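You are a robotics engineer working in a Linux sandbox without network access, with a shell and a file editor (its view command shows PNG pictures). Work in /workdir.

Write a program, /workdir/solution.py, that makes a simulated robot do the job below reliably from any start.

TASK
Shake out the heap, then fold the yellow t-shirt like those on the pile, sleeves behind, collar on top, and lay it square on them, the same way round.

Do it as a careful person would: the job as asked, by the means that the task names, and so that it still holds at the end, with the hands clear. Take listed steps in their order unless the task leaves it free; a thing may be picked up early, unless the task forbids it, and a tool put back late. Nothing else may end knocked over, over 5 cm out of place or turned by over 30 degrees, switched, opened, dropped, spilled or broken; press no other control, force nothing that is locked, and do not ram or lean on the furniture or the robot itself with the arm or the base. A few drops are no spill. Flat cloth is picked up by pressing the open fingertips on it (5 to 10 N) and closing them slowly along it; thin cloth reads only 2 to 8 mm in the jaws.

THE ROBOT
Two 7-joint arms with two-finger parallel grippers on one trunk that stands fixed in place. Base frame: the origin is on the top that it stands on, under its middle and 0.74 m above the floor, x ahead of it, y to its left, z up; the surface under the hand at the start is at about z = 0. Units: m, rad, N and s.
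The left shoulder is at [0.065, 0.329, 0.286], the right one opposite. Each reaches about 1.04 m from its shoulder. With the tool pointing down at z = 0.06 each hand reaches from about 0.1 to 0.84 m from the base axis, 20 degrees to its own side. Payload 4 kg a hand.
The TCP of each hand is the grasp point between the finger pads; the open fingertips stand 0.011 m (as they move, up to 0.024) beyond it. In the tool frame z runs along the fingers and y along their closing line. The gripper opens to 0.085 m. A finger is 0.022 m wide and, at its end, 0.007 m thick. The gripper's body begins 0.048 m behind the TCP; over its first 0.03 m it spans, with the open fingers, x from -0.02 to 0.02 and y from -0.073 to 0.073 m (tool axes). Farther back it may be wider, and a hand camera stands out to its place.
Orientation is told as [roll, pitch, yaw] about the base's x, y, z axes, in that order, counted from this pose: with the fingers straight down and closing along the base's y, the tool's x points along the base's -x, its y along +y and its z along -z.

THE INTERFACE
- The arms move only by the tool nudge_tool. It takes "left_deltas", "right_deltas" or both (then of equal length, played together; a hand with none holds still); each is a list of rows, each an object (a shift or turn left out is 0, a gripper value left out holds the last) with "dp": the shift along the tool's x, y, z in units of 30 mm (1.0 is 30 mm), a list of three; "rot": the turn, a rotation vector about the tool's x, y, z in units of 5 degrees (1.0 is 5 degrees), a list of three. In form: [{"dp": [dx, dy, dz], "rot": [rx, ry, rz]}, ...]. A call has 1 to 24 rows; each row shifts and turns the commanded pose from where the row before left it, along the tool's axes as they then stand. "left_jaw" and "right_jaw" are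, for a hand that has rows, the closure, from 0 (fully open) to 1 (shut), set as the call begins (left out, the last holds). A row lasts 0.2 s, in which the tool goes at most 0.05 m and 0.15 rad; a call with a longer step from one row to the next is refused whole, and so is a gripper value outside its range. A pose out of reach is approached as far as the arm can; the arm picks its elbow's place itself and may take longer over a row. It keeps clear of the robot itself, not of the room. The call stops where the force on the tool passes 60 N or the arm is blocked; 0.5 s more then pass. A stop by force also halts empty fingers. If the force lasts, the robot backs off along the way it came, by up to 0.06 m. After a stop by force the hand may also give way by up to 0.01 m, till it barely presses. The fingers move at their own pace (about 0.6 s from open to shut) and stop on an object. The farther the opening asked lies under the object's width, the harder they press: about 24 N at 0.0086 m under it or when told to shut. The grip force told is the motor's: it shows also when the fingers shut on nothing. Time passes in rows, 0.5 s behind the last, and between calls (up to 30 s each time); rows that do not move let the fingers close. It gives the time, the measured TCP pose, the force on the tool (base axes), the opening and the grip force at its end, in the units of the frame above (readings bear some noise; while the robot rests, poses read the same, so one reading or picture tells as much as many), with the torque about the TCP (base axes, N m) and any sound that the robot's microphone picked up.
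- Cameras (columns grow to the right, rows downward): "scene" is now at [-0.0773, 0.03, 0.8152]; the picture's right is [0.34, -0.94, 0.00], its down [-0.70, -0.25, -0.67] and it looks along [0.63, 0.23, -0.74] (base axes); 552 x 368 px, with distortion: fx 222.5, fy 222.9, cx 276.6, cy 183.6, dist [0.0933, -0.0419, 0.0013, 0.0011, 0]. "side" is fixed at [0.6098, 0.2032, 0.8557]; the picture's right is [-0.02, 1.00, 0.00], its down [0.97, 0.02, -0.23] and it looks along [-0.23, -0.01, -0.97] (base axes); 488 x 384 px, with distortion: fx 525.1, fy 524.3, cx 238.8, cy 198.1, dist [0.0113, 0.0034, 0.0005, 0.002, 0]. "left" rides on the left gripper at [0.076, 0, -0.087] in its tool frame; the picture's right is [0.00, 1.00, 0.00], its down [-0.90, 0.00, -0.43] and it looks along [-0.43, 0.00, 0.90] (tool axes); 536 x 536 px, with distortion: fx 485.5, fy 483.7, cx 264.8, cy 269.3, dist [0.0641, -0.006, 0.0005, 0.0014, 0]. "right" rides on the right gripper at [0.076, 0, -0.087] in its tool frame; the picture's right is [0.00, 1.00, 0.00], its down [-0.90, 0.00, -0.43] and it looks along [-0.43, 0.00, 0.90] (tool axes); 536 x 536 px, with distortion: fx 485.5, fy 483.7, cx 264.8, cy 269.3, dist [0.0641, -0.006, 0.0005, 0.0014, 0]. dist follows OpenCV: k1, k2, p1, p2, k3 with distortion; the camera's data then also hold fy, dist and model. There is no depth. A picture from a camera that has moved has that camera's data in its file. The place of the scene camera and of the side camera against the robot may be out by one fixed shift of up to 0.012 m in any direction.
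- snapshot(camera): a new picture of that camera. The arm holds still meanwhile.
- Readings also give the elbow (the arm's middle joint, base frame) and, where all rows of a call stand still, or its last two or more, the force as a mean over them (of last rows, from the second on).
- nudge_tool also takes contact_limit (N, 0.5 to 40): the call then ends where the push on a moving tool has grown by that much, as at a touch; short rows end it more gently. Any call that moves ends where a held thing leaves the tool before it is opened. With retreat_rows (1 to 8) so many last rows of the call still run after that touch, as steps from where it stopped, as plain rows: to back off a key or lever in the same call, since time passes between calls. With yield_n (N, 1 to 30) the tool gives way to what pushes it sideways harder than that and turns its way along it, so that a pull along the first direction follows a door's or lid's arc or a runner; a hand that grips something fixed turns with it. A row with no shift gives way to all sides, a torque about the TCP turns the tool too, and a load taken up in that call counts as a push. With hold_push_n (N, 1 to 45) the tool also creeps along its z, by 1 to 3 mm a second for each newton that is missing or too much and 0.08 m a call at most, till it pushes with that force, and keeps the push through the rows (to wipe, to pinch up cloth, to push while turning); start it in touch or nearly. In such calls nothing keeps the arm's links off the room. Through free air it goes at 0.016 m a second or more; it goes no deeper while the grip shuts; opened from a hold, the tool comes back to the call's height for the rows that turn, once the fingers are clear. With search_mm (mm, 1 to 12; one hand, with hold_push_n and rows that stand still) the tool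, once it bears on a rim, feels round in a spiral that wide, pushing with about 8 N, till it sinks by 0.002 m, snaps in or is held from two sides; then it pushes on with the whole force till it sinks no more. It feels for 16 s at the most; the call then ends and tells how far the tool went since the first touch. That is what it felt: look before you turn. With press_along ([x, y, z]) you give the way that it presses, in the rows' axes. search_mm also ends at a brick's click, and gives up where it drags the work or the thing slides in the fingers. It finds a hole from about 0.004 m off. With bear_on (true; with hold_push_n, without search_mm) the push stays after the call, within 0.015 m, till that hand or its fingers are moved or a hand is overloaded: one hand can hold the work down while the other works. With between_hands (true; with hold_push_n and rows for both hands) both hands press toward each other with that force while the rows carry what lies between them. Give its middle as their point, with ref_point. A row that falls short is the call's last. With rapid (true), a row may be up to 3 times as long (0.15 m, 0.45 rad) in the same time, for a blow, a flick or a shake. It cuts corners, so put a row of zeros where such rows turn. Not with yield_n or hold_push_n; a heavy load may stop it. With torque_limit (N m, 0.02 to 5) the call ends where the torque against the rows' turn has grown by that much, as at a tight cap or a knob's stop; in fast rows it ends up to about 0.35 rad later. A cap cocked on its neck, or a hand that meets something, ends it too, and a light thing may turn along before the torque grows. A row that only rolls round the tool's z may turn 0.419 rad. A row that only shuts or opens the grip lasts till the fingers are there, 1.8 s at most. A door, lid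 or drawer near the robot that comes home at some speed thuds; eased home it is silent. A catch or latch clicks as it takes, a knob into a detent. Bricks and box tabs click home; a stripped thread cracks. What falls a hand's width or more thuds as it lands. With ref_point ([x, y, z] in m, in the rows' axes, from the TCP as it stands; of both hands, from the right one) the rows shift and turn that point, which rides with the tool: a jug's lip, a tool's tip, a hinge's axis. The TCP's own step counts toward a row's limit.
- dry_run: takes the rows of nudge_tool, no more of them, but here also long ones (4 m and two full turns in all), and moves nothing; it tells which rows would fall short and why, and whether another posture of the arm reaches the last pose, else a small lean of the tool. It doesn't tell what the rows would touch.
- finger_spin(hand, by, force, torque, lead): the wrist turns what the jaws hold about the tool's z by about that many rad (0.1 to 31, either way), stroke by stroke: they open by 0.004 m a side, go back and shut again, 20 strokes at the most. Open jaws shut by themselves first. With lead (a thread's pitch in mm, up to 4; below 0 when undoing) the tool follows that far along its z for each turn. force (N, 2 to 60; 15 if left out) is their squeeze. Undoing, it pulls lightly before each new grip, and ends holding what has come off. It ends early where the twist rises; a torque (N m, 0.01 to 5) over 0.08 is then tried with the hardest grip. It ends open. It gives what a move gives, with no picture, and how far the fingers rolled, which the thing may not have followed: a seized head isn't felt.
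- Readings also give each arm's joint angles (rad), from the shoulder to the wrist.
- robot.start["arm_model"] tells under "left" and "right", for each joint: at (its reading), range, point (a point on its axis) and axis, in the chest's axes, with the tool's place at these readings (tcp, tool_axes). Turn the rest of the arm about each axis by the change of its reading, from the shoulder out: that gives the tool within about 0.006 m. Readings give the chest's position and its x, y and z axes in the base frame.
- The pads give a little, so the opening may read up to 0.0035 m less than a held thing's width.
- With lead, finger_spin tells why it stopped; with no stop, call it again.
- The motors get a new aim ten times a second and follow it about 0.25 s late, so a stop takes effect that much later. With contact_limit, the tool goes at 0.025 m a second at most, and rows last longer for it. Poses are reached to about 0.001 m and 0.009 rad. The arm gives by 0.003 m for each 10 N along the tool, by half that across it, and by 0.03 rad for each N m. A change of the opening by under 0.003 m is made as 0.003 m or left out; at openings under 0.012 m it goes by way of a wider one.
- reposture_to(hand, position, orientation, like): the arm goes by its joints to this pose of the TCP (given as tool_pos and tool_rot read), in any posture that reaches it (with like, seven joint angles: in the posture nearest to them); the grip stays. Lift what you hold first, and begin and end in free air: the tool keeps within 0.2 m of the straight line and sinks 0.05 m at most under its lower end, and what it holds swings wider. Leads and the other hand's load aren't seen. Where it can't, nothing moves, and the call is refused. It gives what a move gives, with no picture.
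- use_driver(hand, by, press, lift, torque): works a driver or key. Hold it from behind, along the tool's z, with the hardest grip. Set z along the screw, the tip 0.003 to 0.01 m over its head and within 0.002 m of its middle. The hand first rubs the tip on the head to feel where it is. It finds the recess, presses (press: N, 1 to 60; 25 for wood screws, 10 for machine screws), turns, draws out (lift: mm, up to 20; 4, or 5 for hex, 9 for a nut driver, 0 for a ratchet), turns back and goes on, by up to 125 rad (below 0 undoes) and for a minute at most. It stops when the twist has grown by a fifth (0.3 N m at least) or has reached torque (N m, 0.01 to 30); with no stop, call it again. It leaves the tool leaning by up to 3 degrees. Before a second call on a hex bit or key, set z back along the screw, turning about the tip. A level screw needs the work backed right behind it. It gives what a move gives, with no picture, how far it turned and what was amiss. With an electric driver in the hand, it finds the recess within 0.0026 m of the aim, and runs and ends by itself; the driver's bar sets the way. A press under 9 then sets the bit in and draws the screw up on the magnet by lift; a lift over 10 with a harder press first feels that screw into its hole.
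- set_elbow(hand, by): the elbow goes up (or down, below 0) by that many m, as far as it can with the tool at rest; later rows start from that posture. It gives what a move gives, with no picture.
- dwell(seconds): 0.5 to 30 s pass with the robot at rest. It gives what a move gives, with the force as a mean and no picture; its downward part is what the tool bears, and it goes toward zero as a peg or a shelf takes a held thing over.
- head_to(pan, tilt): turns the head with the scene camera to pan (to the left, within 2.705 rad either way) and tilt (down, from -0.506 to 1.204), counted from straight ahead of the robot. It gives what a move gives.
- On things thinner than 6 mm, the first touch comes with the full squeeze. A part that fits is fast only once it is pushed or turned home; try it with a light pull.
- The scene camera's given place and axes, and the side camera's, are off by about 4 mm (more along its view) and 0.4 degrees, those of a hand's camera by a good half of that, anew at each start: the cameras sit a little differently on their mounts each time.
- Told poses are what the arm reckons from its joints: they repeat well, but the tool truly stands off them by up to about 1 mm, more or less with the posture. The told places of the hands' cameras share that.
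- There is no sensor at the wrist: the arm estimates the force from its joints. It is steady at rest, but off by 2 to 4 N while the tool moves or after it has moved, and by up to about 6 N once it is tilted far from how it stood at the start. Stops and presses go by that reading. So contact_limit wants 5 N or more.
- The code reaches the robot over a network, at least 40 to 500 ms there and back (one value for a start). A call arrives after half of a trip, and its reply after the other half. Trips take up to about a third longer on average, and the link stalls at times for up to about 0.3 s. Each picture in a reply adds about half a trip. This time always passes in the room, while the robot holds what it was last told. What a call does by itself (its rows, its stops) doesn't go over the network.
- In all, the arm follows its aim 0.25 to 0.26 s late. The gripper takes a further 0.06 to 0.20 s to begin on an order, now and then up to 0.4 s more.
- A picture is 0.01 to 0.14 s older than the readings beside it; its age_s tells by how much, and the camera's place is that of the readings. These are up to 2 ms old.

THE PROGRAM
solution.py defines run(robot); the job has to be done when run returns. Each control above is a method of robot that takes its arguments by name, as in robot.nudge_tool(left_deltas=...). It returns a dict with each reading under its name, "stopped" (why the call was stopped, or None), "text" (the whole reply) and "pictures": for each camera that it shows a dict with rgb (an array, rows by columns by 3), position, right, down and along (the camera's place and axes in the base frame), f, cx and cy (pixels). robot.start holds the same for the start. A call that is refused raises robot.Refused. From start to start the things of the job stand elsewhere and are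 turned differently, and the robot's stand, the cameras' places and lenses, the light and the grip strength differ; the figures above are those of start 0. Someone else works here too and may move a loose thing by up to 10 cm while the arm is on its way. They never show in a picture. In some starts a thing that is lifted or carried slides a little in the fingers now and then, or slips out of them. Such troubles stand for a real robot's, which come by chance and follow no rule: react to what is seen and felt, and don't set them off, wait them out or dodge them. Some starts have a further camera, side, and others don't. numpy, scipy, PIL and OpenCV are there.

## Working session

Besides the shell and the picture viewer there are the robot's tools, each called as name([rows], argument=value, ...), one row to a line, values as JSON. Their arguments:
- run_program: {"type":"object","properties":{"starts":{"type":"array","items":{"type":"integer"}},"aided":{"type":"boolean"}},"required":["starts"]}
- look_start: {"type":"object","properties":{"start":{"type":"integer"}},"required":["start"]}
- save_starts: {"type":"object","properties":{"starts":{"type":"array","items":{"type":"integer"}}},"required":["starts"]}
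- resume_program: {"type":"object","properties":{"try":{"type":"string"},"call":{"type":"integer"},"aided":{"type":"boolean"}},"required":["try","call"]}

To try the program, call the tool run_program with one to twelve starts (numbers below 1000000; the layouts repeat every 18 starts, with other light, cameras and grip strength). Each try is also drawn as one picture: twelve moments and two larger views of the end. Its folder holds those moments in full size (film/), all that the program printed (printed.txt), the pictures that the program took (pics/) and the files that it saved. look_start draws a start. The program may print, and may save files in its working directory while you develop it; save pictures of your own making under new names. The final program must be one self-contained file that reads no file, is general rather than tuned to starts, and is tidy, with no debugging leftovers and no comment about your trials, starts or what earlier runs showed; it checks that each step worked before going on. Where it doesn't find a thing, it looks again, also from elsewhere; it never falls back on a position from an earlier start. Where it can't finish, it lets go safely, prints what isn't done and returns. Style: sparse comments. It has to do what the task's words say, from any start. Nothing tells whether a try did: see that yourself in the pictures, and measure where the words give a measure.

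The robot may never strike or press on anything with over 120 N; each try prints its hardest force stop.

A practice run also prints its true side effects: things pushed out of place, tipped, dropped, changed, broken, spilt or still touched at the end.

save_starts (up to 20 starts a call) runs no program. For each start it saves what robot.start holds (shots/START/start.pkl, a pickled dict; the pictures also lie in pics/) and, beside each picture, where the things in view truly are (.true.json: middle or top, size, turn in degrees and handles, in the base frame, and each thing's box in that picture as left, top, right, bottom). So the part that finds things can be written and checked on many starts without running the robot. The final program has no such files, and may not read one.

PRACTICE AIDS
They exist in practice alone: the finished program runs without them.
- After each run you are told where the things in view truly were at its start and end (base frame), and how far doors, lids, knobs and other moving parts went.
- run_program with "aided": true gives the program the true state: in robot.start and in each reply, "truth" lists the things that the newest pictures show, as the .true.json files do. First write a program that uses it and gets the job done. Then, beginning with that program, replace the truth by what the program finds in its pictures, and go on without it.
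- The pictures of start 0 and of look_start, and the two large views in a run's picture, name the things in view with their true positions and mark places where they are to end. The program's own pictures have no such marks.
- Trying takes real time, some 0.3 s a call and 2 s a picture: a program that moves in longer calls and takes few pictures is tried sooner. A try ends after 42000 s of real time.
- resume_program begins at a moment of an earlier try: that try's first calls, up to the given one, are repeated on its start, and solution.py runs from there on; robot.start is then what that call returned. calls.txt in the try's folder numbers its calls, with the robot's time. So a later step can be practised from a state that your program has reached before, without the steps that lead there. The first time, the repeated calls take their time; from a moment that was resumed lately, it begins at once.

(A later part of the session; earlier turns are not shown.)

View /workdir/dev/v/a.png

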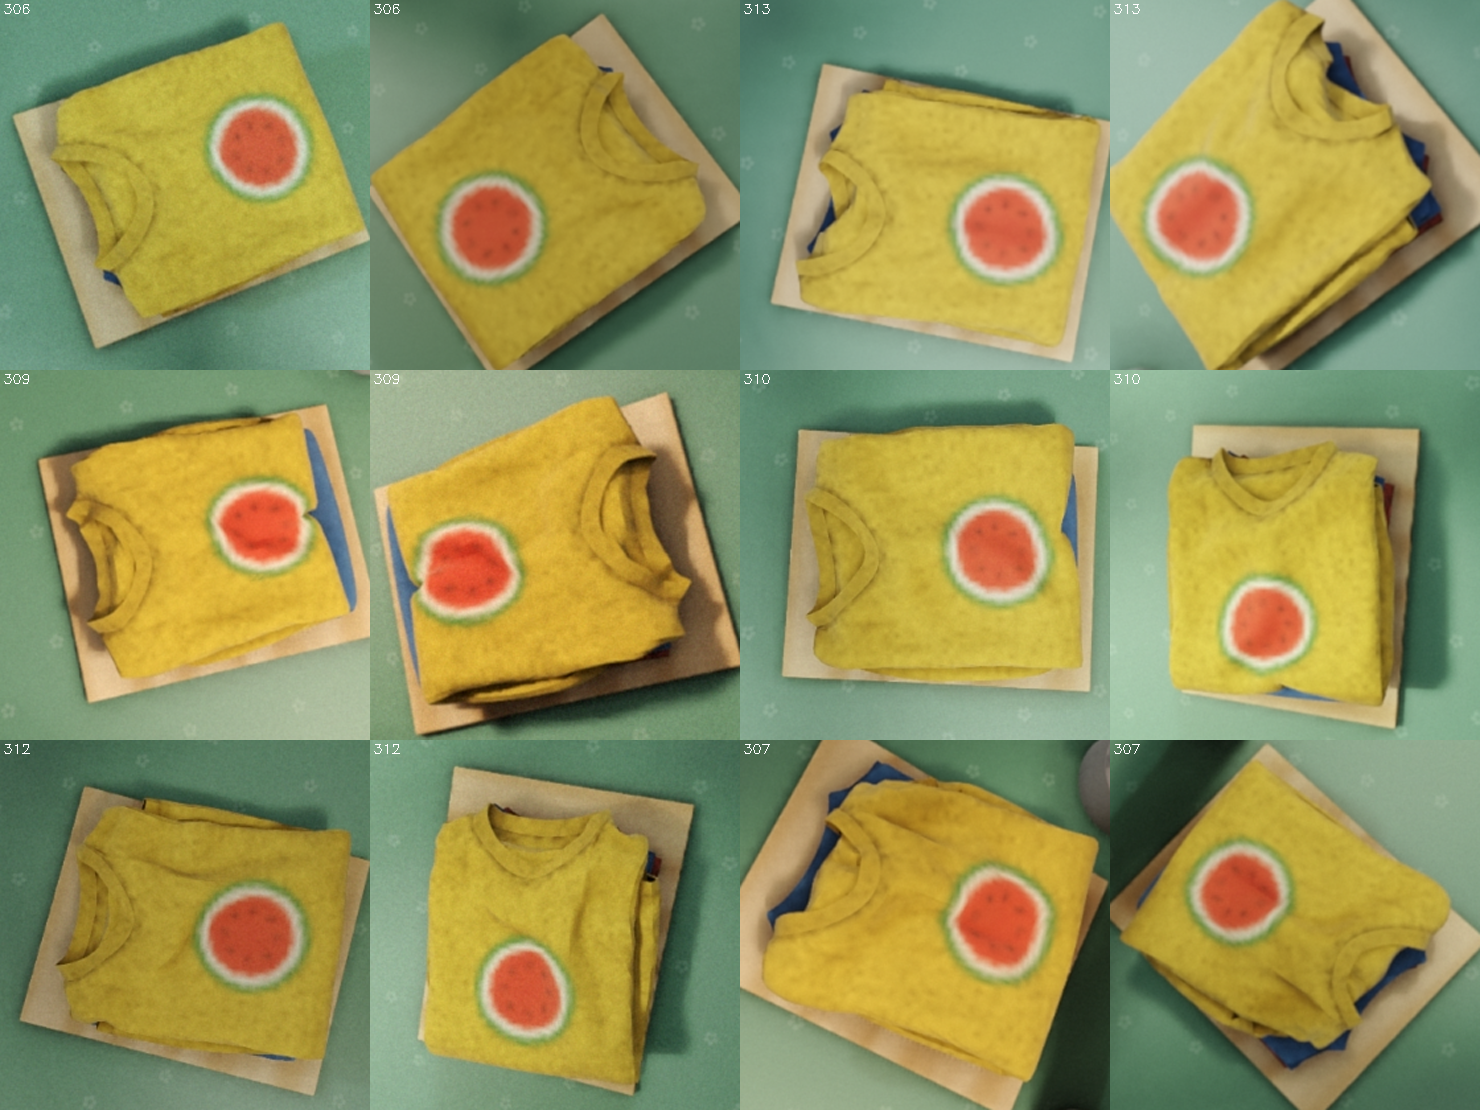

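```bash
cd /workdir/dev; ls; wc -l src/*; cat src/1_arm.py src/2_see.py
```

```text
all.sh
both.sh
c1.py
c2.py
e.py
ed.py
ends.py
fake.py
geo.py
hg.py
hm.py
hp.py
kin.py
lay.py
ld.py
lg.py
lib.py
load.txt
mk.sh
mont.py
mont0.py
mont1.py
o1.py
old
p1.py
p2.py
p3.py
p4.py
p5.py
p6.py
pw.py
rot.py
seq.py
sq.py
src
t1.py
t2.py
t3.py
t4.py
t5.py
t6.py
t7.py
t8.py
t9.py
tr.py
v
v1.py
v2.py
v3.py
v4.py
v5.py
vl.py
world.py
x1.py
x2.py
x3.py
x4.py
  391 src/1_arm.py
  222 src/2_see.py
  136 src/3_shape.py
  107 src/4_plan.py
  456 src/5_job.py
   18 src/6_run.py
   37 src/8_log.py
 1367 total
"""Shake out the yellow t-shirt, fold it, and lay it on the pile.

The heap is lifted by two far corners and laid out, lifted again by its hem and laid flat on its
front. Both sides are folded in, the collar end is folded over, and the packet is carried to the pile.
"""
import contextlib
import math

import cv2
import numpy as np
from scipy.ndimage import map_coordinates
from scipy.optimize import least_squares
from scipy.spatial.transform import Rotation

HANDS = ('left', 'right')
SIDE = {'left': 1.0, 'right': -1.0}
SHOULDER = {h: np.array([0.06, 0.33 * SIDE[h], 0.286]) for h in HANDS}
UPPER, FORE, HAND = 0.421, 0.314, 0.309
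TIP = 0.0237                      # TCP to fingertips at small openings
FULL = 0.085
CAMERA = np.array([0.076, 0.0, -0.087])
DOWN = np.diag([-1.0, 1.0, -1.0])
UP = np.array([0.0, 0.0, 1.0])
norm = np.linalg.norm


class Trouble(Exception):
    """A step went wrong in a way that a fresh look may mend."""


class Missed(Trouble):
    """The cloth lies much as it did, and the step can be tried again."""


class Slipped(Trouble):
    """A hand has lost the cloth."""


class OutOfReach(Trouble):
    """An arm can't get to its pose by this way."""


def vec(*a):
    return np.array(a, float)


def unit(v):
    return v / np.maximum(norm(v, axis=-1, keepdims=True), 1e-9)


def heading(a):
    return np.stack([np.cos(a), np.sin(a)], -1)


def bearing(v):
    return np.arctan2(v[..., 1], v[..., 0])


def perp(v):
    return np.stack([-v[..., 1], v[..., 0]], -1)


def wrap(a):
    return (a + math.pi) % (2 * math.pi) - math.pi


def swing(old, new):
    """The turn between two lines from the right hand to the left that doesn't cross the arms."""
    return wrap(bearing(new) - math.pi / 2) - wrap(bearing(old) - math.pi / 2)


def over(v):
    return np.maximum(v, 0)


# A pose is [x, y, z, yaw, lean x, lean y]; the lean is the way the fingers point, in rad off the vertical.

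def tilt(lean):
    v = np.stack([lean[..., 1], -lean[..., 0], 0 * lean[..., 0]], -1)
    return Rotation.from_rotvec(v.reshape(-1, 3)).as_matrix().reshape(v.shape + (3,))


def axes(q):
    c, s = np.cos(q[..., 3]), np.sin(q[..., 3])
    o = 0 * c
    return tilt(q[..., 4:]) @ np.stack([-c, -s, o, -s, c, o, o, o, o - 1], -1).reshape(c.shape + (3, 3))


def to_pose(h, p, R, roll=0.0):
    """The pose at p with axes R whose yaw puts the last joint nearest to roll."""
    lean = unit(R[..., :2, 2]) * np.arccos(np.clip(-R[..., 2:, 2], -1, 1))
    yaw = bearing(-(np.swapaxes(tilt(lean), -1, -2) @ R)[..., 0])
    q = np.concatenate([p, yaw[..., None], lean], -1)
    q[..., 3] += 2 * math.pi * SIDE[h] * np.round((roll_joint(h, q) - roll) / (2 * math.pi))
    return q


def shifted(q, dz=0.0, dxy=(0.0, 0.0)):
    return q + vec(dxy[0], dxy[1], dz, 0, 0, 0)


def fingertips(q):
    return q[:3] + TIP * axes(q)[:, 2]


def azimuth(h, q):
    d = q[..., :2] - HAND * np.sin(q[..., 4:]) - SHOULDER[h][:2]
    return np.arctan2(d[..., 1], np.maximum(d[..., 0], 0.02))


def roll_joint(h, q):
    return math.pi - SIDE[h] * (q[..., 3] - azimuth(h, q))


def posture(h, q, R):
    """Elbow, wrist, shoulder-to-wrist distance and wrist bend, with the elbow up."""
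    wrist = q[..., :3] - HAND * R[..., 2]
    span = norm(wrist - SHOULDER[h], axis=-1, keepdims=True)
    e = (wrist - SHOULDER[h]) / span
    c = np.minimum(span, UPPER + FORE - 1e-3)
    a = np.clip((UPPER ** 2 - FORE ** 2 + c * c) / (2 * c), -UPPER, UPPER)
    elbow = SHOULDER[h] + a * e + np.sqrt(UPPER ** 2 - a * a) * unit(UP - e * e[..., 2:])
    return elbow, wrist, span[..., 0], np.arccos(np.clip((unit(wrist - elbow) * R[..., 2]).sum(-1), -1, 1))


HAND_BALLS = np.array([[0, 0, 0, .022], [0, .035, -.05, .03], [0, -.035, -.05, .03], [.072, .03, -.105, .028],
                       [.072, -.03, -.105, .028], [0, 0, -.1, .048], [0, 0, -.16, .048], [0, 0, -.23, .05]])
RADII = np.r_[HAND_BALLS[:, 3], np.full(7, 0.055)]
POSTS = np.array([[0, 0, .04], [0, 0, .12], [-.01, 0, .2], [-.04, 0, .3], [-.06, 0, .45], [-.08, 0, .6], [-.06, 0, .78]]
                 + [[.06, y, z] for y in (-.33, .33) for z in (.04, .12, .2, .286)])


def balls(h, q, R=None):
    R = axes(q) if R is None else R
    elbow, wrist, _, _ = posture(h, q, R)
    links = [wrist + (elbow - wrist) * t for t in (0, .25, .5, .75, 1)]
    links += [elbow + (SHOULDER[h] - elbow) * t for t in (.25, .5)]
    return np.concatenate([q[..., None, :3] + HAND_BALLS[:, :3] @ np.swapaxes(R, -1, -2), np.stack(links, -2)], -2)


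def gaps(a, b):
    """Distances between two sets of points, along their last two axes."""
    square = (a * a).sum(-1)[..., :, None] + (b * b).sum(-1)[..., None, :] - 2 * a @ np.swapaxes(b, -1, -2)
    return np.sqrt(over(square))


def clearance(left, right):
    return (gaps(balls('left', left), balls('right', right)) - RADII[:, None] - RADII).min((-1, -2))


def roll_cost(roll):
    return (over(np.abs(roll) - 2.65) / 0.25) ** 2


def strain(h, q):
    """Zero for an easy pose; it grows near the arm's limits, an upright upper arm and the robot's posts."""
    R = axes(q)
    elbow, wrist, span, bend = posture(h, q, R)
    radius = norm(wrist[..., :2] - SHOULDER[h][:2], axis=-1)
    ahead = ((elbow - SHOULDER[h])[..., :2] * unit((wrist - SHOULDER[h])[..., :2])).sum(-1)
    room = (gaps(balls(h, q, R), POSTS) - RADII[:, None] - 0.05).min((-1, -2))
    return ((over(span - 0.70) / 0.02) ** 2 + (over(0.26 - span) / 0.01) ** 2 + (over(bend - 1.65) / 0.2) ** 2
            + roll_cost(roll_joint(h, q)) + (over(0.04 - room) / 0.015) ** 2
            + (over(0.24 - radius) / 0.12) ** 2 + (over(0.08 - ahead) / 0.12) ** 2)


def poses_at(point, yaws, leans, gap=0.0):
    """Poses with the fingertips over the point and their lowest corner at its height."""
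    q = np.zeros((len(leans), 6))
    q[:, :3], q[:, 3], q[:, 4:] = point, yaws, leans
    R = axes(q)
    q[:, :3] -= TIP * R[:, :, 2]
    q[:, 2] += 0.011 * np.abs(R[:, 2, 0]) + (gap / 2 + 0.007) * np.abs(R[:, 2, 1])
    return q


LEANS = np.array([(a, b) for a in np.arange(-8, 9) * 0.12 for b in np.arange(-8, 9) * 0.12 if a * a + b * b < 1])


def carry_options(h, point, yaw, lean=(0.0, 0.0), before=None):
    q = poses_at(point, yaw, LEANS + lean)
    cost = strain(h, q) + 3 * (LEANS ** 2).sum(1) + 20 * over(norm(q[:, 4:], axis=1) - (1.2 if point[2] > 0.12 else 0.9))
    if before is not None:
        cost += ((q[:, 4:] - before[4:]) ** 2).sum(1)
    return q, cost


def slide(yaw, inward, gap):
    """How far a hand slides inward before it shuts, so that its inner finger doesn't drag the shirt outward."""
    closing = perp(heading(yaw))
    share = (closing * inward).sum(-1, keepdims=True)
    return closing * share * np.abs(share) * gap / 2


def lean_cost(lean):
    return 5 * lean ** 2 + 20 * lean ** 4


def pinch_guess(h, points, inward):
    """A quick guess at the cost of many pinches, from the sideways lean that the arm's reach asks for."""
    lean = np.arange(-6, 7) * 0.1
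    wrists = points[:, None] + (HAND + TIP) * np.sin(lean)[:, None] * perp(inward)[:, None]
    span = norm(wrists - SHOULDER[h][:2], axis=-1)
    cost = lean_cost(lean) + (over(span - 0.72) / 0.035) ** 2 + (over(0.25 - span) / 0.02) ** 2
    return cost.min(1) + (over(0.17 - points[:, 0]) / 0.05) ** 2


def pinch_options(h, xy, inward, slack, later=(), scoop=0.0, gap=0.0):
    """Pinches that close on xy along the inward way, give or take slack, with the outer finger a little lower.

    later lists the places that the hand will go to, each with the turn it will have made by then.
    """
    base = bearing(inward) - math.pi / 2
    base += round((SIDE[h] * math.pi - base) / math.pi) * math.pi
    half, off, lean, dip = [a.ravel() for a in np.meshgrid([-1, 0, 1], np.linspace(-slack, slack, 7), np.arange(-7, 8) * 0.09,
                                                           np.unique([scoop, scoop / 2]))]
    yaws = base + half * math.pi + off
    leans = lean[:, None] * heading(yaws) + dip[:, None] * heading(bearing(inward) + off)
    q = poses_at(vec(*xy, 0), yaws, leans, gap)
    q[:, :2] -= slide(yaws, inward, gap)
    roll = roll_joint(h, q)
    cost = strain(h, q) + lean_cost(lean) + 2 * off ** 2 + 8 * (scoop - dip) + 0.01 * roll ** 2
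    rolls = [roll_joint(h, q * vec(0, 0, 0, 1, 0, 0) + vec(*place, 0, turn, 0, 0)) for place, turn in later]
    return q, cost + over(roll_cost(np.array([roll + 2 * SIDE[h] * off, *rolls])).max(0) - roll_cost(roll))


def look_options(h, target, height, aside):
    """Poses whose camera looks down at the target, preferably from the hand's own side."""
    dx, dy, rise, turn = [a.ravel() for a in np.meshgrid(np.arange(-5, 4) * 0.07, np.arange(-7, 8) * 0.05,
                                                         [0.0, -0.08], [-0.6, 0.0, 0.6])]
    offset = np.stack([dx, dy, height + rise], 1)
    along = -unit(offset)
    outward = np.c_[heading(bearing(target - SHOULDER[h][:2]) + turn), 0 * turn]
    upward = unit(outward - (outward * along).sum(1, keepdims=True) * along)
    x, z = unit(0.903 * upward - 0.43 * along), unit(0.903 * along + 0.43 * upward)
    R = np.stack([x, np.cross(z, x), z], -1)
    q = to_pose(h, vec(*target, 0) + offset - R @ CAMERA, R)
    return q, strain(h, q) + 20 * (dx ** 2 + (dy - aside * SIDE[h]) ** 2) - 8 * rise + 0.3 * turn ** 2


def choose(options, room=0.03, keep=40, lift=0.0, before=None):
    """The cheapest pose of each hand, and the cost; the arms keep clear there, when lifted and on the way from before."""
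    def passed(h, q):
        return [q] + ([shifted(q, lift)] if lift else []) + ([(q + before[h]) / 2] if before else [])

    order = {h: np.argsort(cost)[:keep] for h, (_, cost) in options.items()}
    best = {h: options[h][0][order[h][0]] for h in options}
    if len(options) < 2 or clearance(*(np.array(passed(h, best[h])) for h in HANDS)).min() > room:
        return best, sum(cost.min() for _, cost in options.values())
    (ql, cl), (qr, cr) = [(options[h][0][order[h]], options[h][1][order[h]]) for h in HANDS]
    apart = np.inf
    for left, right in zip(passed('left', ql), passed('right', qr)):
        a, b = balls('left', left), balls('right', right)
        between = gaps(a.reshape(-1, 3), b.reshape(-1, 3)).reshape(len(a), -1, len(b), len(RADII))
        apart = np.minimum(apart, (between - RADII[:, None, None] - RADII).min((1, 3)))
    total = cl[:, None] + cr + (over(room - apart) / 0.012) ** 2
    i, j = np.unravel_index(total.argmin(), total.shape)
    if apart[i, j] < room / 2 and keep < 160:
        return choose(options, room, 160, lift, before)
    return {'left': ql[i], 'right': qr[j]}, total[i, j]


def parked(h):
    return vec(0.38, 0.5 * SIDE[h], 0.3, SIDE[h] * (math.pi + 0.4), 0, 0)


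def or_parked(options):
    return {h: options.get(h, (parked(h)[None], np.zeros(1))) for h in HANDS}


class Arms:
    """Both arms, moved through lists of stages; a stage maps each moving hand to a pose."""

    def __init__(self, robot):
        self.robot, self.last, self.aim = robot, {}, {}
        self.settle(robot.start)

    def pose(self, h):
        R = Rotation.from_euler('xyz', self.last[h + '_tool_rot']).as_matrix() @ DOWN
        return to_pose(h, vec(*self.last[h + '_tool_pos']), R, self.last[h + '_joint angles'][6])

    def settle(self, readings):
        """Takes the aims afresh from readings made at rest."""
        self.last = {**self.last, **readings}
        self.aim = {h: self.pose(h) for h in HANDS}

    def opening(self, h):
        return self.last[h + '_grip_width']

    def rows(self, stages, step, turn):
        now, rows = {h: self.aim[h] for h in stages[0]}, []
        for stage, size in zip(stages, np.broadcast_to(step, len(stages))):
            change = {h: stage[h] - now[h] for h in now}
            n = max(1, *(math.ceil(max(norm(d[:3]) / size, norm(d[3:]) / turn) - 1e-6) for d in change.values()))
            rows += [{h: now[h] + change[h] * (i + 1) / n for h in now} for i in range(n)]
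            now = stage
        return rows

    def call(self, rows, jaws=None, **options):
        """One nudge; tells whether it ran to its end."""
        for h in rows[0]:
            q = np.array([self.aim[h]] + [row[h] for row in rows])
            R = axes(q)
            back = np.swapaxes(R[:-1], 1, 2)
            shifts = (back @ np.diff(q[:, :3], axis=0)[..., None])[..., 0] / 0.03
            turns = Rotation.from_matrix(back @ R[1:]).as_rotvec() / math.radians(5)
            options[h + '_deltas'] = [{'dp': s.tolist(), 'rot': t.tolist()} for s, t in zip(shifts, turns)]
            if jaws and h in jaws:
                options[h + '_jaw'] = 1 - jaws[h] / FULL
        self.last = self.robot.nudge_tool(**options)
        whole = not self.last['stopped'] and 'out of reach' not in self.last['text']
        for h in rows[0]:
            self.aim[h] = rows[-1][h].copy() if whole else self.pose(h)
            if whole and 'hold_push_n' in options:
                self.aim[h][:3] = self.pose(h)[:3] + 0.0003 * options['hold_push_n'] * axes(self.aim[h])[:, 2]
        return whole

    def move(self, stages, step=0.045, jaws=None, rapid=False, holding=False):
        """Plays the stages, passing by rows that are out of reach."""
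        turn, options = (0.35, {'rapid': True}) if rapid else (0.135, {})
        rows, misses = self.rows(stages, step, turn), 0
        while rows:
            part = rows[:math.ceil(len(rows) / math.ceil(len(rows) / 24))]
            if self.call(part, jaws, **options):
                rows = rows[len(part):]
                continue
            stopped = self.last['stopped'] or ''
            if stopped and 'left the tool' not in stopped:
                raise Trouble(stopped)
            if stopped and holding:
                raise Slipped('the shirt slipped out of a hand')
            misses += 1
            at = int(np.argmin([sum(norm((row[h] - self.aim[h]) * vec(1, 1, 1, .2, .2, .2)) for h in row) for row in part]))
            rest = rows[at + misses:]
            if not rest and max(norm(rows[-1][h][:3] - self.aim[h][:3]) for h in rows[-1]) < 0.015:
                return
            if misses > 4:
                raise OutOfReach('a pose is out of reach')
            rest = rest or rows[-1:]
            rows = self.rows(rest[:1], max(np.atleast_1d(step)), turn) + rest[1:]

    def travel(self, goal, jaws=None):
        """Takes the empty hands to the goal by a way on which the arms keep clear of each other."""
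        now, goal = dict(self.aim), {**self.aim, **goal}
        high = {h: shifted(now[h], over(min(goal[h][2], 0.3) - now[h][2])) for h in HANDS}
        above = {h: shifted(goal[h], over(min(now[h][2], 0.3) - goal[h][2])) for h in HANDS}
        ways = [[goal], [high, above, goal]]
        for a, b in (HANDS, HANDS[::-1]):
            ways += [[{a: goal[a], b: now[b]}, goal], [{a: now[a], b: parked(b)}, {a: goal[a], b: parked(b)}, goal]]
        ways.append([{h: parked(h) for h in HANDS}, goal])
        least = min(0.04, clearance(now['left'], now['right']), clearance(goal['left'], goal['right']))

        def cost(way):
            rows = self.rows(way, 0.03, 0.15)
            q = {h: np.array([row[h] for row in rows]) for h in HANDS}
            tight = over(least - 0.003 - clearance(q['left'], q['right']).min())
            return len(rows) * 0.02 + (tight / 0.005) ** 2 + sum(strain(h, q[h]).max() for h in HANDS)

        try:
            self.move(min(ways, key=cost), 0.09, jaws, rapid=True)
        except OutOfReach:
            for h in HANDS:
                self.reposture(h, parked(h))
            self.move([goal], 0.09, jaws, rapid=True)

    def reposture(self, h, q):
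        """Goes to the pose by the joints, in the plain elbow-up posture that the reach model assumes."""
        R = axes(q)
        elbow, wrist, _, bend = posture(h, q, R)
        upper = unit(elbow - SHOULDER[h])
        like = [-SIDE[h] * azimuth(h, q), math.acos(upper[2]), 0, math.acos(upper @ unit(wrist - elbow)), 0, bend, roll_joint(h, q)]
        try:
            self.last = self.robot.reposture_to(hand=h, position=q[:3].tolist(), like=[float(a) for a in like],
                                                orientation=Rotation.from_matrix(R @ DOWN).as_euler('xyz').tolist())
        except self.robot.Refused:
            return
        self.aim[h] = self.pose(h)

    def wound_up(self, limit):
        return [h for h in HANDS if abs(self.last[h + '_joint angles'][2]) > limit]

    def unwind(self, limit):
        for h in self.wound_up(limit):
            self.reposture(h, self.aim[h])

    def raise_elbows(self):
        """Lifts an elbow that has swung in toward the other arm or the trunk."""
        for h in HANDS:
            elbow, wrist, _, _ = posture(h, self.aim[h], axes(self.aim[h]))
            if SIDE[h] * (elbow - self.last[h + '_elbow'])[:2] @ perp(unit((wrist - SHOULDER[h])[:2])) > 0.045:
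                self.last = self.robot.set_elbow(hand=h, by=0.3)


# Pictures are resampled onto a level plane, as maps whose rows run along x and whose columns run along y.

CELL = 0.002
CORNER = vec(-0.1, -0.7)
GRID = CORNER + CELL * np.stack(np.meshgrid(np.arange(560), np.arange(760), indexing='ij'), -1)


def project(picture, points):
    d = points - np.asarray(picture['position'])
    depth = d @ np.asarray(picture['along'])
    x, y = (d @ np.asarray(picture[k]) / np.maximum(depth, 1e-3) for k in ('right', 'down'))
    k1, k2, p1, p2, k3 = picture.get('dist', [0] * 5)
    r2 = np.minimum(x * x + y * y, 3.0)
    scale = 1 + r2 * (k1 + r2 * (k2 + r2 * k3))
    u = picture['f'] * (x * scale + 2 * p1 * x * y + p2 * (r2 + 2 * x * x)) + picture['cx']
    v = picture.get('fy', picture['f']) * (y * scale + p1 * (r2 + 2 * y * y) + 2 * p2 * x * y) + picture['cy']
    return np.where((r2 < 2.6)[..., None], np.stack([u, v], -1), -100.0), depth


def disc(radius):
    n = 2 * int(round(radius / CELL)) + 1
    return cv2.getStructuringElement(cv2.MORPH_ELLIPSE, (n, n))


def grown(mask, radius):
    return cv2.distanceTransform((~mask).astype(np.uint8), cv2.DIST_L2, 5) * CELL <= radius


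def opened(mask, radius):
    return cv2.morphologyEx(mask.astype(np.uint8), cv2.MORPH_OPEN, disc(radius)) > 0


def closed(mask, radius):
    return cv2.morphologyEx(mask.astype(np.uint8), cv2.MORPH_CLOSE, disc(radius)) > 0


def blob(mask):
    """The largest patch of the mask, with its holes filled."""
    contours, _ = cv2.findContours(mask.astype(np.uint8), cv2.RETR_EXTERNAL, cv2.CHAIN_APPROX_NONE)
    out = np.zeros(mask.shape, np.uint8)
    if contours:
        cv2.drawContours(out, [max(contours, key=cv2.contourArea)], 0, 1, -1)
    return out > 0


def outline(mask):
    contours, _ = cv2.findContours(mask.astype(np.uint8), cv2.RETR_EXTERNAL, cv2.CHAIN_APPROX_NONE)
    return CORNER + CELL * max(contours, key=cv2.contourArea)[:, 0, ::-1]


def polygon(points):
    out = np.zeros(GRID.shape[:2], np.uint8)
    cv2.fillPoly(out, [np.int32(np.round((points - CORNER) / CELL))[:, ::-1].copy()], 1)
    return out > 0


def hull(mask):
    return polygon(cv2.convexHull(outline(mask).astype(np.float32))[:, 0])


def sample(chart, points):
    i, j = np.moveaxis(np.int32(np.round((points - CORNER) / CELL)), -1, 0)
    return chart[np.clip(i, 0, chart.shape[0] - 1), np.clip(j, 0, chart.shape[1] - 1)]


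def area(mask):
    return mask.sum() * CELL ** 2


class View:
    """One picture, without the parts that the robot hides."""

    def __init__(self, camera, picture, readings):
        self.camera, self.picture, self.maps = camera, picture, {}
        rows, columns = picture['rgb'].shape[:2]
        self.clear = np.zeros((rows, columns), np.uint8)
        self.clear[2:-2, 2:-2] = 1
        if camera in HANDS:
            v, u = np.mgrid[:rows, :columns]
            between = 0.32 if readings.get(camera + '_grip_width', FULL) > 0.08 else -1
            self.clear[(v - picture['cy'] > 0.12 * picture['f']) & (np.abs(u - picture['cx']) > between * picture['f'])] = 0
        for h in HANDS:
            tcp, elbow = vec(*readings[h + '_tool_pos']), vec(*readings[h + '_elbow'])
            R = Rotation.from_euler('xyz', readings[h + '_tool_rot']).as_matrix() @ DOWN
            wrist = tcp - HAND * R[:, 2]
            parts = [(SHOULDER[h] * vec(1, 1, 0), SHOULDER[h], 0.06), (SHOULDER[h], elbow, 0.07), (elbow, wrist, 0.06)]
            if h != camera:
                parts += [(wrist, tcp, 0.075), (tcp + R @ CAMERA, tcp + R @ CAMERA - 0.04 * R[:, 2], 0.06)]
            for a, b, radius in parts:
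                for pixel, depth in zip(*project(picture, np.linspace(a, b, 16))):
                    if depth > 0.1 and pixel[0] != -100:
                        cv2.circle(self.clear, tuple(int(c) for c in pixel), int(picture['f'] * radius / depth), 0, -1)

    def on(self, z):
        """Hue, saturation and value on the plane at height z, and where they are seen."""
        if z not in self.maps:
            pixels = project(self.picture, np.dstack([GRID, np.full(GRID.shape[:2], z)]))[0].astype(np.float32)
            rgb = cv2.GaussianBlur(np.ascontiguousarray(self.picture['rgb']), (0, 0), 0.7)
            rgb = cv2.remap(rgb, pixels, None, cv2.INTER_LINEAR).astype(np.float32) / 255
            seen = cv2.remap(self.clear, pixels, None, cv2.INTER_NEAREST) > 0
            self.maps = {z: (*cv2.split(cv2.cvtColor(rgb, cv2.COLOR_RGB2HSV)), seen)}
        return self.maps[z]


def green(hue, sat, val):
    return (hue > 72) & (hue < 178) & (sat > 0.06) & (val > 0.08)


def blue(hue, sat, val):
    return (hue > 190) & (hue < 232) & (sat > 0.25) & (val > 0.1)


def red(hue, sat, val):
    return ((hue < 17) | (hue > 345)) & (sat > 0.5) & (val > 0.35)


def yellow(hue, sat, val):
    """Cloth is told from wood and floor by comparison with the picture's strongest yellow."""
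    sure = (hue > 34) & (hue < 60) & (sat > 0.56) & (val > 0.3)
    usual, full = (np.median(hue[sure]), np.percentile(sat[sure], 65)) if sure.sum() > 500 else (45, 0.78)
    return (hue > usual - 12) & (hue < usual + 16) & (sat > 0.76 * full) & (val > 0.1)


def vote(views, colour, z):
    """The share of the views that see the colour at each place, and where any sees; hand cameras come first."""
    count, total = np.zeros((2,) + GRID.shape[:2], np.float32)
    for view in views:
        *hsv, seen = view.on(z)
        weight = seen * (1.0 if view.camera in HANDS else 0.01)
        count += weight * colour(*hsv)
        total += weight
    return count / np.maximum(total, 1e-6), total > 0


def find_table(views):
    """Where the table's top is."""
    bare = opened(vote(views, green, 0.0)[0] > 0.4, 0.008)
    if area(bare) < 0.1:
        raise Trouble('the table is not in sight')
    return hull(closed(bare, 0.02))


class Cloth:
    """The yellow shirt's shape as seen from above."""

    def __init__(self, views, within, z=0.003):
        share, seen = vote(views, yellow, z)
        mask = opened(cv2.GaussianBlur(share * within, (0, 0), 1.0) > 0.55, 0.002)
        if area(blob(mask)) < 0.012:
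            raise Trouble('the yellow t-shirt is not in sight')
        motif = opened(vote(views, red, z)[0] > 0.4, 0.004) & hull(blob(mask))
        self.mask = blob(closed(mask | grown(motif, 0.008), 0.004) if motif.any() else mask)
        self.area = area(self.mask)
        self.motif = area(motif & self.mask)
        self.outline = outline(self.mask)
        self.middle = GRID[self.mask].mean(0)
        self.whole = area(grown(self.mask, 0.006) & ~seen) < 0.0004

    def covers(self, points):
        return sample(self.mask, points)

    def edge(self, start, way, length):
        """The last point of the cloth on a ray, or None."""
        points = start + np.arange(0, length, 0.001)[:, None] * way
        inside = np.flatnonzero(self.covers(points))
        return points[inside[-1]] if len(inside) else None

    def tip(self, near, way, radius):
        """The point of the outline about a place that lies farthest along a way."""
        points = self.outline[norm(self.outline - near, axis=1) < radius]
        return points[np.argmax(points @ way)] if len(points) else near


def box(points, way):
    """Middle, length along the way and width of the points' bounding box."""
    along, across = points @ way, points @ perp(way)
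    middle = (along.max() + along.min()) / 2 * way + (across.max() + across.min()) / 2 * perp(way)
    return middle, np.ptp(along), np.ptp(across)


def long_axis(points):
    angles = np.arange(0, math.pi, 0.005)
    a, b = np.ptp(points @ heading(angles).T, axis=0), np.ptp(points @ perp(heading(angles)).T, axis=0)
    return heading(angles[np.argmin(np.where(a >= b, a * b, np.inf))])


class Pile:
    """The top shirt of the pile: its height, middle, size and the way that its collar points."""

    def __init__(self, views, top=None):
        if top is None:
            heights = np.arange(0.02, 0.091, 0.01)
            blur = [self.blur(views, z) for z in heights]
            i = int(np.clip(np.argmin(blur), 1, len(heights) - 2))
            bend = blur[i - 1] + blur[i + 1] - 2 * blur[i]
            top = heights[i] + 0.005 * np.clip((blur[i - 1] - blur[i + 1]) / max(bend, 1e-9), -1, 1) + 0.008
        self.top = top
        self.mask = blob(opened(vote(views, blue, top - 0.008)[0] > 0.4, 0.004))
        if not 0.02 < area(self.mask) < 0.08:
            raise Trouble('the pile is not in sight')
        points = outline(self.mask)
        way = long_axis(points)
        self.middle, self.length, self.width = box(points, way)
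        ends = [self.notch(points, way * s) for s in (1, -1)]
        self.way = way if ends[0] > ends[1] else -way

    @staticmethod
    def blur(views, z):
        share = vote(views, blue, z)[0]
        return area((share > 0.2) & (share < 0.8) & grown(blob(share > 0.8), 0.03))

    def notch(self, points, way):
        """How far an end falls short of a straight edge; a collar has a dip and sloping shoulders."""
        along, across = (points - self.middle) @ way, (points - self.middle) @ perp(way)
        end = (along > 0.25 * self.length) & (np.abs(across) < 0.4 * self.width)
        return self.length / 2 - along[end].mean()

    def corners(self, margin):
        a, b = self.way * (self.length / 2 + margin), perp(self.way) * (self.width / 2 + margin)
        return self.middle + np.array([a + b, a - b, -a - b, -a + b])
```

```bash
cd /workdir/dev; cat src/3_shape.py src/4_plan.py
```

```text
# The shirt's own frame: s runs from the hem to the collar, t across it.

LENGTH, HALF, SLEEVE = 0.436, 0.158, 0.21
FOLD = 0.094                      # half the packet's width
TOP_EDGE = ([0, 0.03, 0.054, 0.064, 0.137, SLEEVE], LENGTH - vec(0.015, 0.011, 0, 0.01, 0.042, 0.07))
OPEN_SIDE = np.linspace((0.03, HALF + 0.001), (0.21, HALF + 0.006), 19)
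FOLDED_SIDE = np.linspace((0.05, FOLD), (0.38, FOLD), 19)


def top_edge(t):
    return np.interp(np.abs(t), *TOP_EDGE)


class Frame:
    """Where the shirt lies: the middle of its hem, and the way from the collar to the hem."""

    def __init__(self, hem, way):
        self.hem, self.way, self.across = hem, way, perp(way)

    def at(self, s, t=0.0):
        return self.hem - np.multiply.outer(s, self.way) + np.multiply.outer(t, self.across)

    def local(self, points):
        return (self.hem - points) @ self.way, (points - self.hem) @ self.across

    def other_end(self):
        return Frame(self.at(LENGTH), -self.way)

    def fitted(self, cloth, sides=(OPEN_SIDE, OPEN_SIDE)):
        """The frame moved so that the shirt's ends, and the known points (s, |t|) of its two sides, fit the cloth."""
        inner = cv2.distanceTransform(cloth.mask.astype(np.uint8), cv2.DIST_L2, 5)
        outer = cv2.distanceTransform((~cloth.mask).astype(np.uint8), cv2.DIST_L2, 5)
        distance = (outer - inner) * CELL
        edges = []
        for side, known in zip((1, -1), sides):
            t = np.arange(0.005, 0.135 if known is OPEN_SIDE else FOLD - 0.015, 0.01)
            edges += [np.c_[0 * t, side * t], np.c_[top_edge(t), side * t], known * (1, side)]
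        edges = np.concatenate(edges)

        def moved(x):
            way = heading(bearing(self.way) + x[2] / 0.2)
            return Frame(self.at(LENGTH / 2) + x[:2] + way * LENGTH / 2, way)

        def misfit(x):
            return map_coordinates(distance, ((moved(x).at(*edges.T) - CORNER) / CELL).T, order=1, mode='nearest')

        x = np.zeros(3)
        for scale in (0.015, 0.004):
            x = least_squares(lambda y: misfit(y - 1), x + 1, loss='soft_l1', f_scale=scale, diff_step=1e-3).x - 1
        return moved(x)

    def side(self, cloth, side, s):
        """How far the cloth reaches to one side at each s."""
        points = [cloth.edge(self.at(a), side * self.across, 0.3) for a in np.atleast_1d(s)]
        return np.array([0.0 if p is None else side * self.local(p)[1] for p in points])

    def ends(self, cloth, t, start=-0.08):
        """The least and the greatest s of the cloth at each t."""
        s = np.arange(start, 0.55, 0.001)
        inside = [s[cloth.covers(self.at(s, a + 0 * s))] for a in np.atleast_1d(t)]
        return np.array([(a.min(), a.max()) if len(a) else (0.0, 0.0) for a in inside]).T


def corners(cloth):
    points = cv2.approxPolyDP(cloth.outline.astype(np.float32), 0.005, True)[:, 0].astype(float)
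    ring = heading(np.arange(24) * math.pi / 12) * 0.025
    return points[cloth.covers(points[:, None] + ring).mean(1) < 0.45]


def find_hem(cloth, expected=None):
    """The nearly straight edge between two square corners that is most like the hem, and how like it is."""
    best, found, points = 0.0, None, corners(cloth)
    t, s = np.linspace(-1, 1, 21), np.linspace(0.02, 0.15, 8)
    for i, a in enumerate(points):
        for b in points[:i]:
            half = norm(a - b) / 2
            if not 0.85 < half / HALF < 1.08:
                continue
            way = perp(unit(a - b))
            frame = Frame((a + b) / 2, way * np.sign(way @ (a - cloth.middle)))
            edge = max((cloth.covers(frame.at(0.016 - bow * (1 - t * t), t * (half - 0.02)))
                        & ~cloth.covers(frame.at(-0.014 - bow * (1 - t * t), t * half))).mean() - 3 * abs(bow)
                       for bow in (-0.012, 0, 0.012, 0.024))
            sides = [(cloth.covers(frame.at(s, k * (half - 0.015 - 0.1 * s)))
                      & ~cloth.covers(frame.at(s, k * (half + 0.015 + 0.15 * s)))).mean() for k in (1, -1)]
            score = edge * (0.5 + 0.25 * sum(sides)) - 0.5 * abs(half / HALF - 1)
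            if expected is not None and expected.way @ frame.way > 0.9 and norm(expected.hem - frame.hem) < 0.1:
                score += 0.15
            if score > best:
                best, found = score, frame
    return found, best


def lies_flat(cloth, frame):
    """Whether the body lies spread out with both sleeves beside it."""
    t, s = np.linspace(-0.12, 0.12, 13), np.arange(0.03, 0.21, 0.02)
    low, high = frame.ends(cloth, t)
    sides = np.array([frame.side(cloth, k, s) for k in (1, -1)])
    sleeves = [frame.side(cloth, k, np.arange(0.27, 0.38, 0.02)).max() for k in (1, -1)]
    return (np.abs(low).max() < 0.02 and np.abs(high - top_edge(t)).max() < 0.022
            and np.abs(sides - HALF - 0.03 * s).max() < 0.022 and min(sleeves) > 0.178)


def lies_folded(cloth, frame, side):
    """Whether the shirt has its full length and a straight fold on that side; the hem's half may be narrower."""
    t, s = vec(-0.04, 0, 0.04), np.arange(0.04, 0.39, 0.02)
    low, high = frame.ends(cloth, t)
    wider = frame.side(cloth, side, s) - FOLD
    return (np.abs(low).max() < 0.03 and np.abs(high - top_edge(t)).max() < 0.03
            and wider.max() < 0.027 and (wider > np.where(s < 0.2, -0.042, -0.03)).all())


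class Packet:
    """The folded shirt: its middle, size and the way that its collar points, which is near the given one."""

    def __init__(self, cloth, way):
        ways = heading(bearing(way) + np.arange(-0.3, 0.3, 0.005))
        spans = [np.subtract(*np.percentile(cloth.outline @ w.T, [93, 7], axis=0)) for w in (ways, perp(ways))]
        self.way = ways[np.argmin(spans[0] + 2 * spans[1])]
        self.middle, self.length, self.width = box(cloth.outline, self.way)
        self.fill = cloth.area / (self.length * self.width)
        self.frame = Frame(self.middle, self.way)
        self.face_up = cloth.motif > 0.0015

    def like(self, pile, slack):
        """Whether it is square, front up and of the pile's size, give or take slack."""
        return (self.face_up and self.fill > 0.8
                and max(abs(self.width - pile.width), abs(self.length - pile.length)) < slack)

    def beyond(self, pile):
        """How far each corner lies outside the pile's edges, along it and across it."""
        signs = np.array([(1, 1), (1, -1), (-1, -1), (-1, 1)])
        points = self.middle + (signs * (self.length, self.width) / 2) @ [self.way, perp(self.way)]
        return (points - pile.middle) @ np.array([pile.way, perp(pile.way)]).T * signs - vec(pile.length, pile.width) / 2


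GRIP = 0.072                      # from the middle to each hand at the collar end
ROOM = 0.02                       # between the arms, where they work side by side


class Lay:
    """A way to lay the shirt: half its outline, the s of the hands, their span and its hanging length.

    The pinches that follow are points (s, t), mirrored in t: at its sides for one hand, and with a weight
    at its ends for both.
    """

    def __init__(self, half, held, span, hang, ends, sides=()):
        self.outline = np.array(half + [(s, -t) for s, t in half[::-1]])
        self.held, self.span, self.hang, self.ends = held, span, hang, ends
        self.sides = [(s, k * t) for s, t in sides for k in (1, -1)]


AT_HEM, AT_COLLAR, AT_PACKET = (0.0, 0.14, 1.0), (0.42, GRIP, 1.0), (-0.025, GRIP, 2.0)
FLAT = [(-0.005, 0.16), (0.22, 0.168), (0.27, 0.195), (0.365, 0.21), (0.44, 0.06)]
FROM_TIPS = Lay([(-0.03, 0.19), (0.2, 0.2), (0.33, 0.22)], 0.31, 0.40, 0.31, [AT_HEM])
FROM_COLLAR = Lay(FLAT, 0.42, 0.125, 0.42, [AT_HEM, AT_COLLAR])
FROM_HEM = Lay(FLAT, 0.015, 0.285, 0.425, [AT_COLLAR, AT_PACKET], [(0.025, 0.15), (0.35, 0.195)])


class Room:
    """The table's top and where other things stand on it."""

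    def __init__(self, views):
        self.top = find_table(views)
        self.things = np.zeros_like(self.top)

    def update(self, views, cloth):
        bare, seen = vote(views, green, 0.0)
        shown = seen & (vote(views, yellow, 0.003)[0] < 0.2) & ~grown(cloth.mask, 0.004)
        self.things = np.where(shown, opened(self.top & shown & (bare < 0.3), 0.008), self.things)

    def weigh(self, h, options):
        """Adds to each pose's cost how near the hand comes to the table and the things on it."""
        q, cost = options
        hand = q[:, None, :3] + HAND_BALLS[1:, :3] @ np.swapaxes(axes(q), 1, 2)
        level = 0.06 * sample(self.things, hand[..., None, :2] + heading(np.arange(6)) * 0.015).any(-1)
        return q, cost + (over(level + HAND_BALLS[1:, 3] - 0.008 - hand[..., 2]).max(1) / 0.006) ** 2

    def pinch_cost(self, points, inward, slack):
        """How hard it is to pinch at each hand's point; arms that would cross count as hard."""
        options = {h: self.weigh(h, pinch_options(h, p, inward, slack)) for h, p in points.items()}
        paths = [np.linspace(SHOULDER[h][:2], points.get(h, parked(h)[:2]), 30) for h in HANDS]
        return choose(or_parked(options), ROOM, 25, 0.1)[1] + 4 * (gaps(*paths).min() < 0.03)

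    def best_hand(self, point, inward):
        """The cost of a pinch by the hand that finds it easier, and that hand."""
        return min((self.pinch_cost({h: point}, inward, 0.3), h) for h in HANDS)

    def cost(self, frame, lay):
        """How hard the arms would find the pinches on a shirt that lies there."""
        ends = [weight * self.pinch_cost({h: frame.at(max(s, 0.02), SIDE[h] * t) for h in HANDS}, frame.way, 0.3)
                for s, t, weight in lay.ends]
        return 2 * sum(ends) + sum(self.best_hand(frame.at(*point), frame.across)[0] for point in lay.sides)

    def crowding(self, lay, ways):
        """For each way and each place of the hem on a 1 cm grid, how much of the shirt would lie badly."""
        cost = (4.0 * self.things + 4.0 * ~self.top + 3 * (GRID[..., 0] < 0.02)).astype(np.float32)
        for post in (*SHOULDER.values(), vec(0.02, 0, 0), vec(0.06, 0, 0)):
            cost[norm(GRID - post[:2], axis=-1) < 0.055] = 4
        cost, charts = cv2.blur(cost, (5, 5))[::5, ::5], []
        touched = [(s, k * t, weight) for s, t, weight in lay.ends + [(lay.held, lay.span / 2, 1)] for k in (1, -1)]
        touched += [(s, t, 1) for s, t in lay.sides]
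        cells = np.moveaxis(np.indices((111, 111)), 0, -1) * 0.01
        for way in ways:
            frame = Frame(vec(0.55, 0.55), way)
            kernel = np.zeros(cells.shape[:2], np.float32)
            cv2.fillPoly(kernel, [np.int32(np.round(frame.at(*lay.outline.T) / 0.01))[:, ::-1].copy()], 1)
            for s, t, weight in touched:
                kernel += 8 * weight * over(1 - norm(cells - frame.at(s, t), axis=-1) / 0.045)
            charts.append(cv2.filter2D(cost, -1, kernel, borderType=cv2.BORDER_REPLICATE) / 20)
        return np.array(charts)

    def place(self, lay, like=None, mirrored=False):
        """The best frame to lay the shirt in, with the left hand at t > 0 unless mirrored."""
        half = lay.span / 2 * (-1 if mirrored else 1)
        ways, hems = heading(np.radians(np.arange(0, 360, 10))), GRID[::5, ::5]
        crowd = self.crowding(lay, ways)
        if like:
            crowd += [15 * norm(Frame(hems, w).at(0.2) - like.at(0.2), axis=-1) ** 2 + 1 - w @ like.way for w in ways]
        k, i, j = np.nonzero(crowd < crowd.min() + 25)
        frames, crowd = Frame(hems[i, j], ways[k]), crowd[k, i, j]
        guess = crowd + sum(np.minimum(*(pinch_guess(h, frames.at(*point), frames.across) for h in HANDS))
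                            for point in lay.sides)
        for s, t, weight in lay.ends + [(lay.held, half, 1)]:
            guess += weight * sum(pinch_guess(h, frames.at(s, SIDE[h] * t), frames.way) for h in HANDS)
            guess += 8 * over(-0.1 - frames.way[:, 0] * np.sign(t))
        best, found = np.inf, None
        for _ in range(30):
            n = guess.argmin()
            if guess[n] > best - 0.5:
                break
            frame = Frame(frames.hem[n], frames.way[n])
            drawn = frame.way * np.sign(LENGTH / 2 - lay.held)
            ends = {h: carry_options(h, vec(*frame.at(lay.held, SIDE[h] * half) + 0.04 * drawn, 0.03),
                                     SIDE[h] * math.pi, -0.5 * drawn) for h in HANDS}
            cost = crowd[n] + self.cost(frame, lay) + choose({h: self.weigh(h, ends[h]) for h in HANDS})[1]
            if max(guess[n], cost) < best:
                best, found = max(guess[n], cost), frame
            guess[(k == k[n]) & (norm(frames.hem - frame.hem, axis=1) < 0.021)] = np.inf
        return found
```

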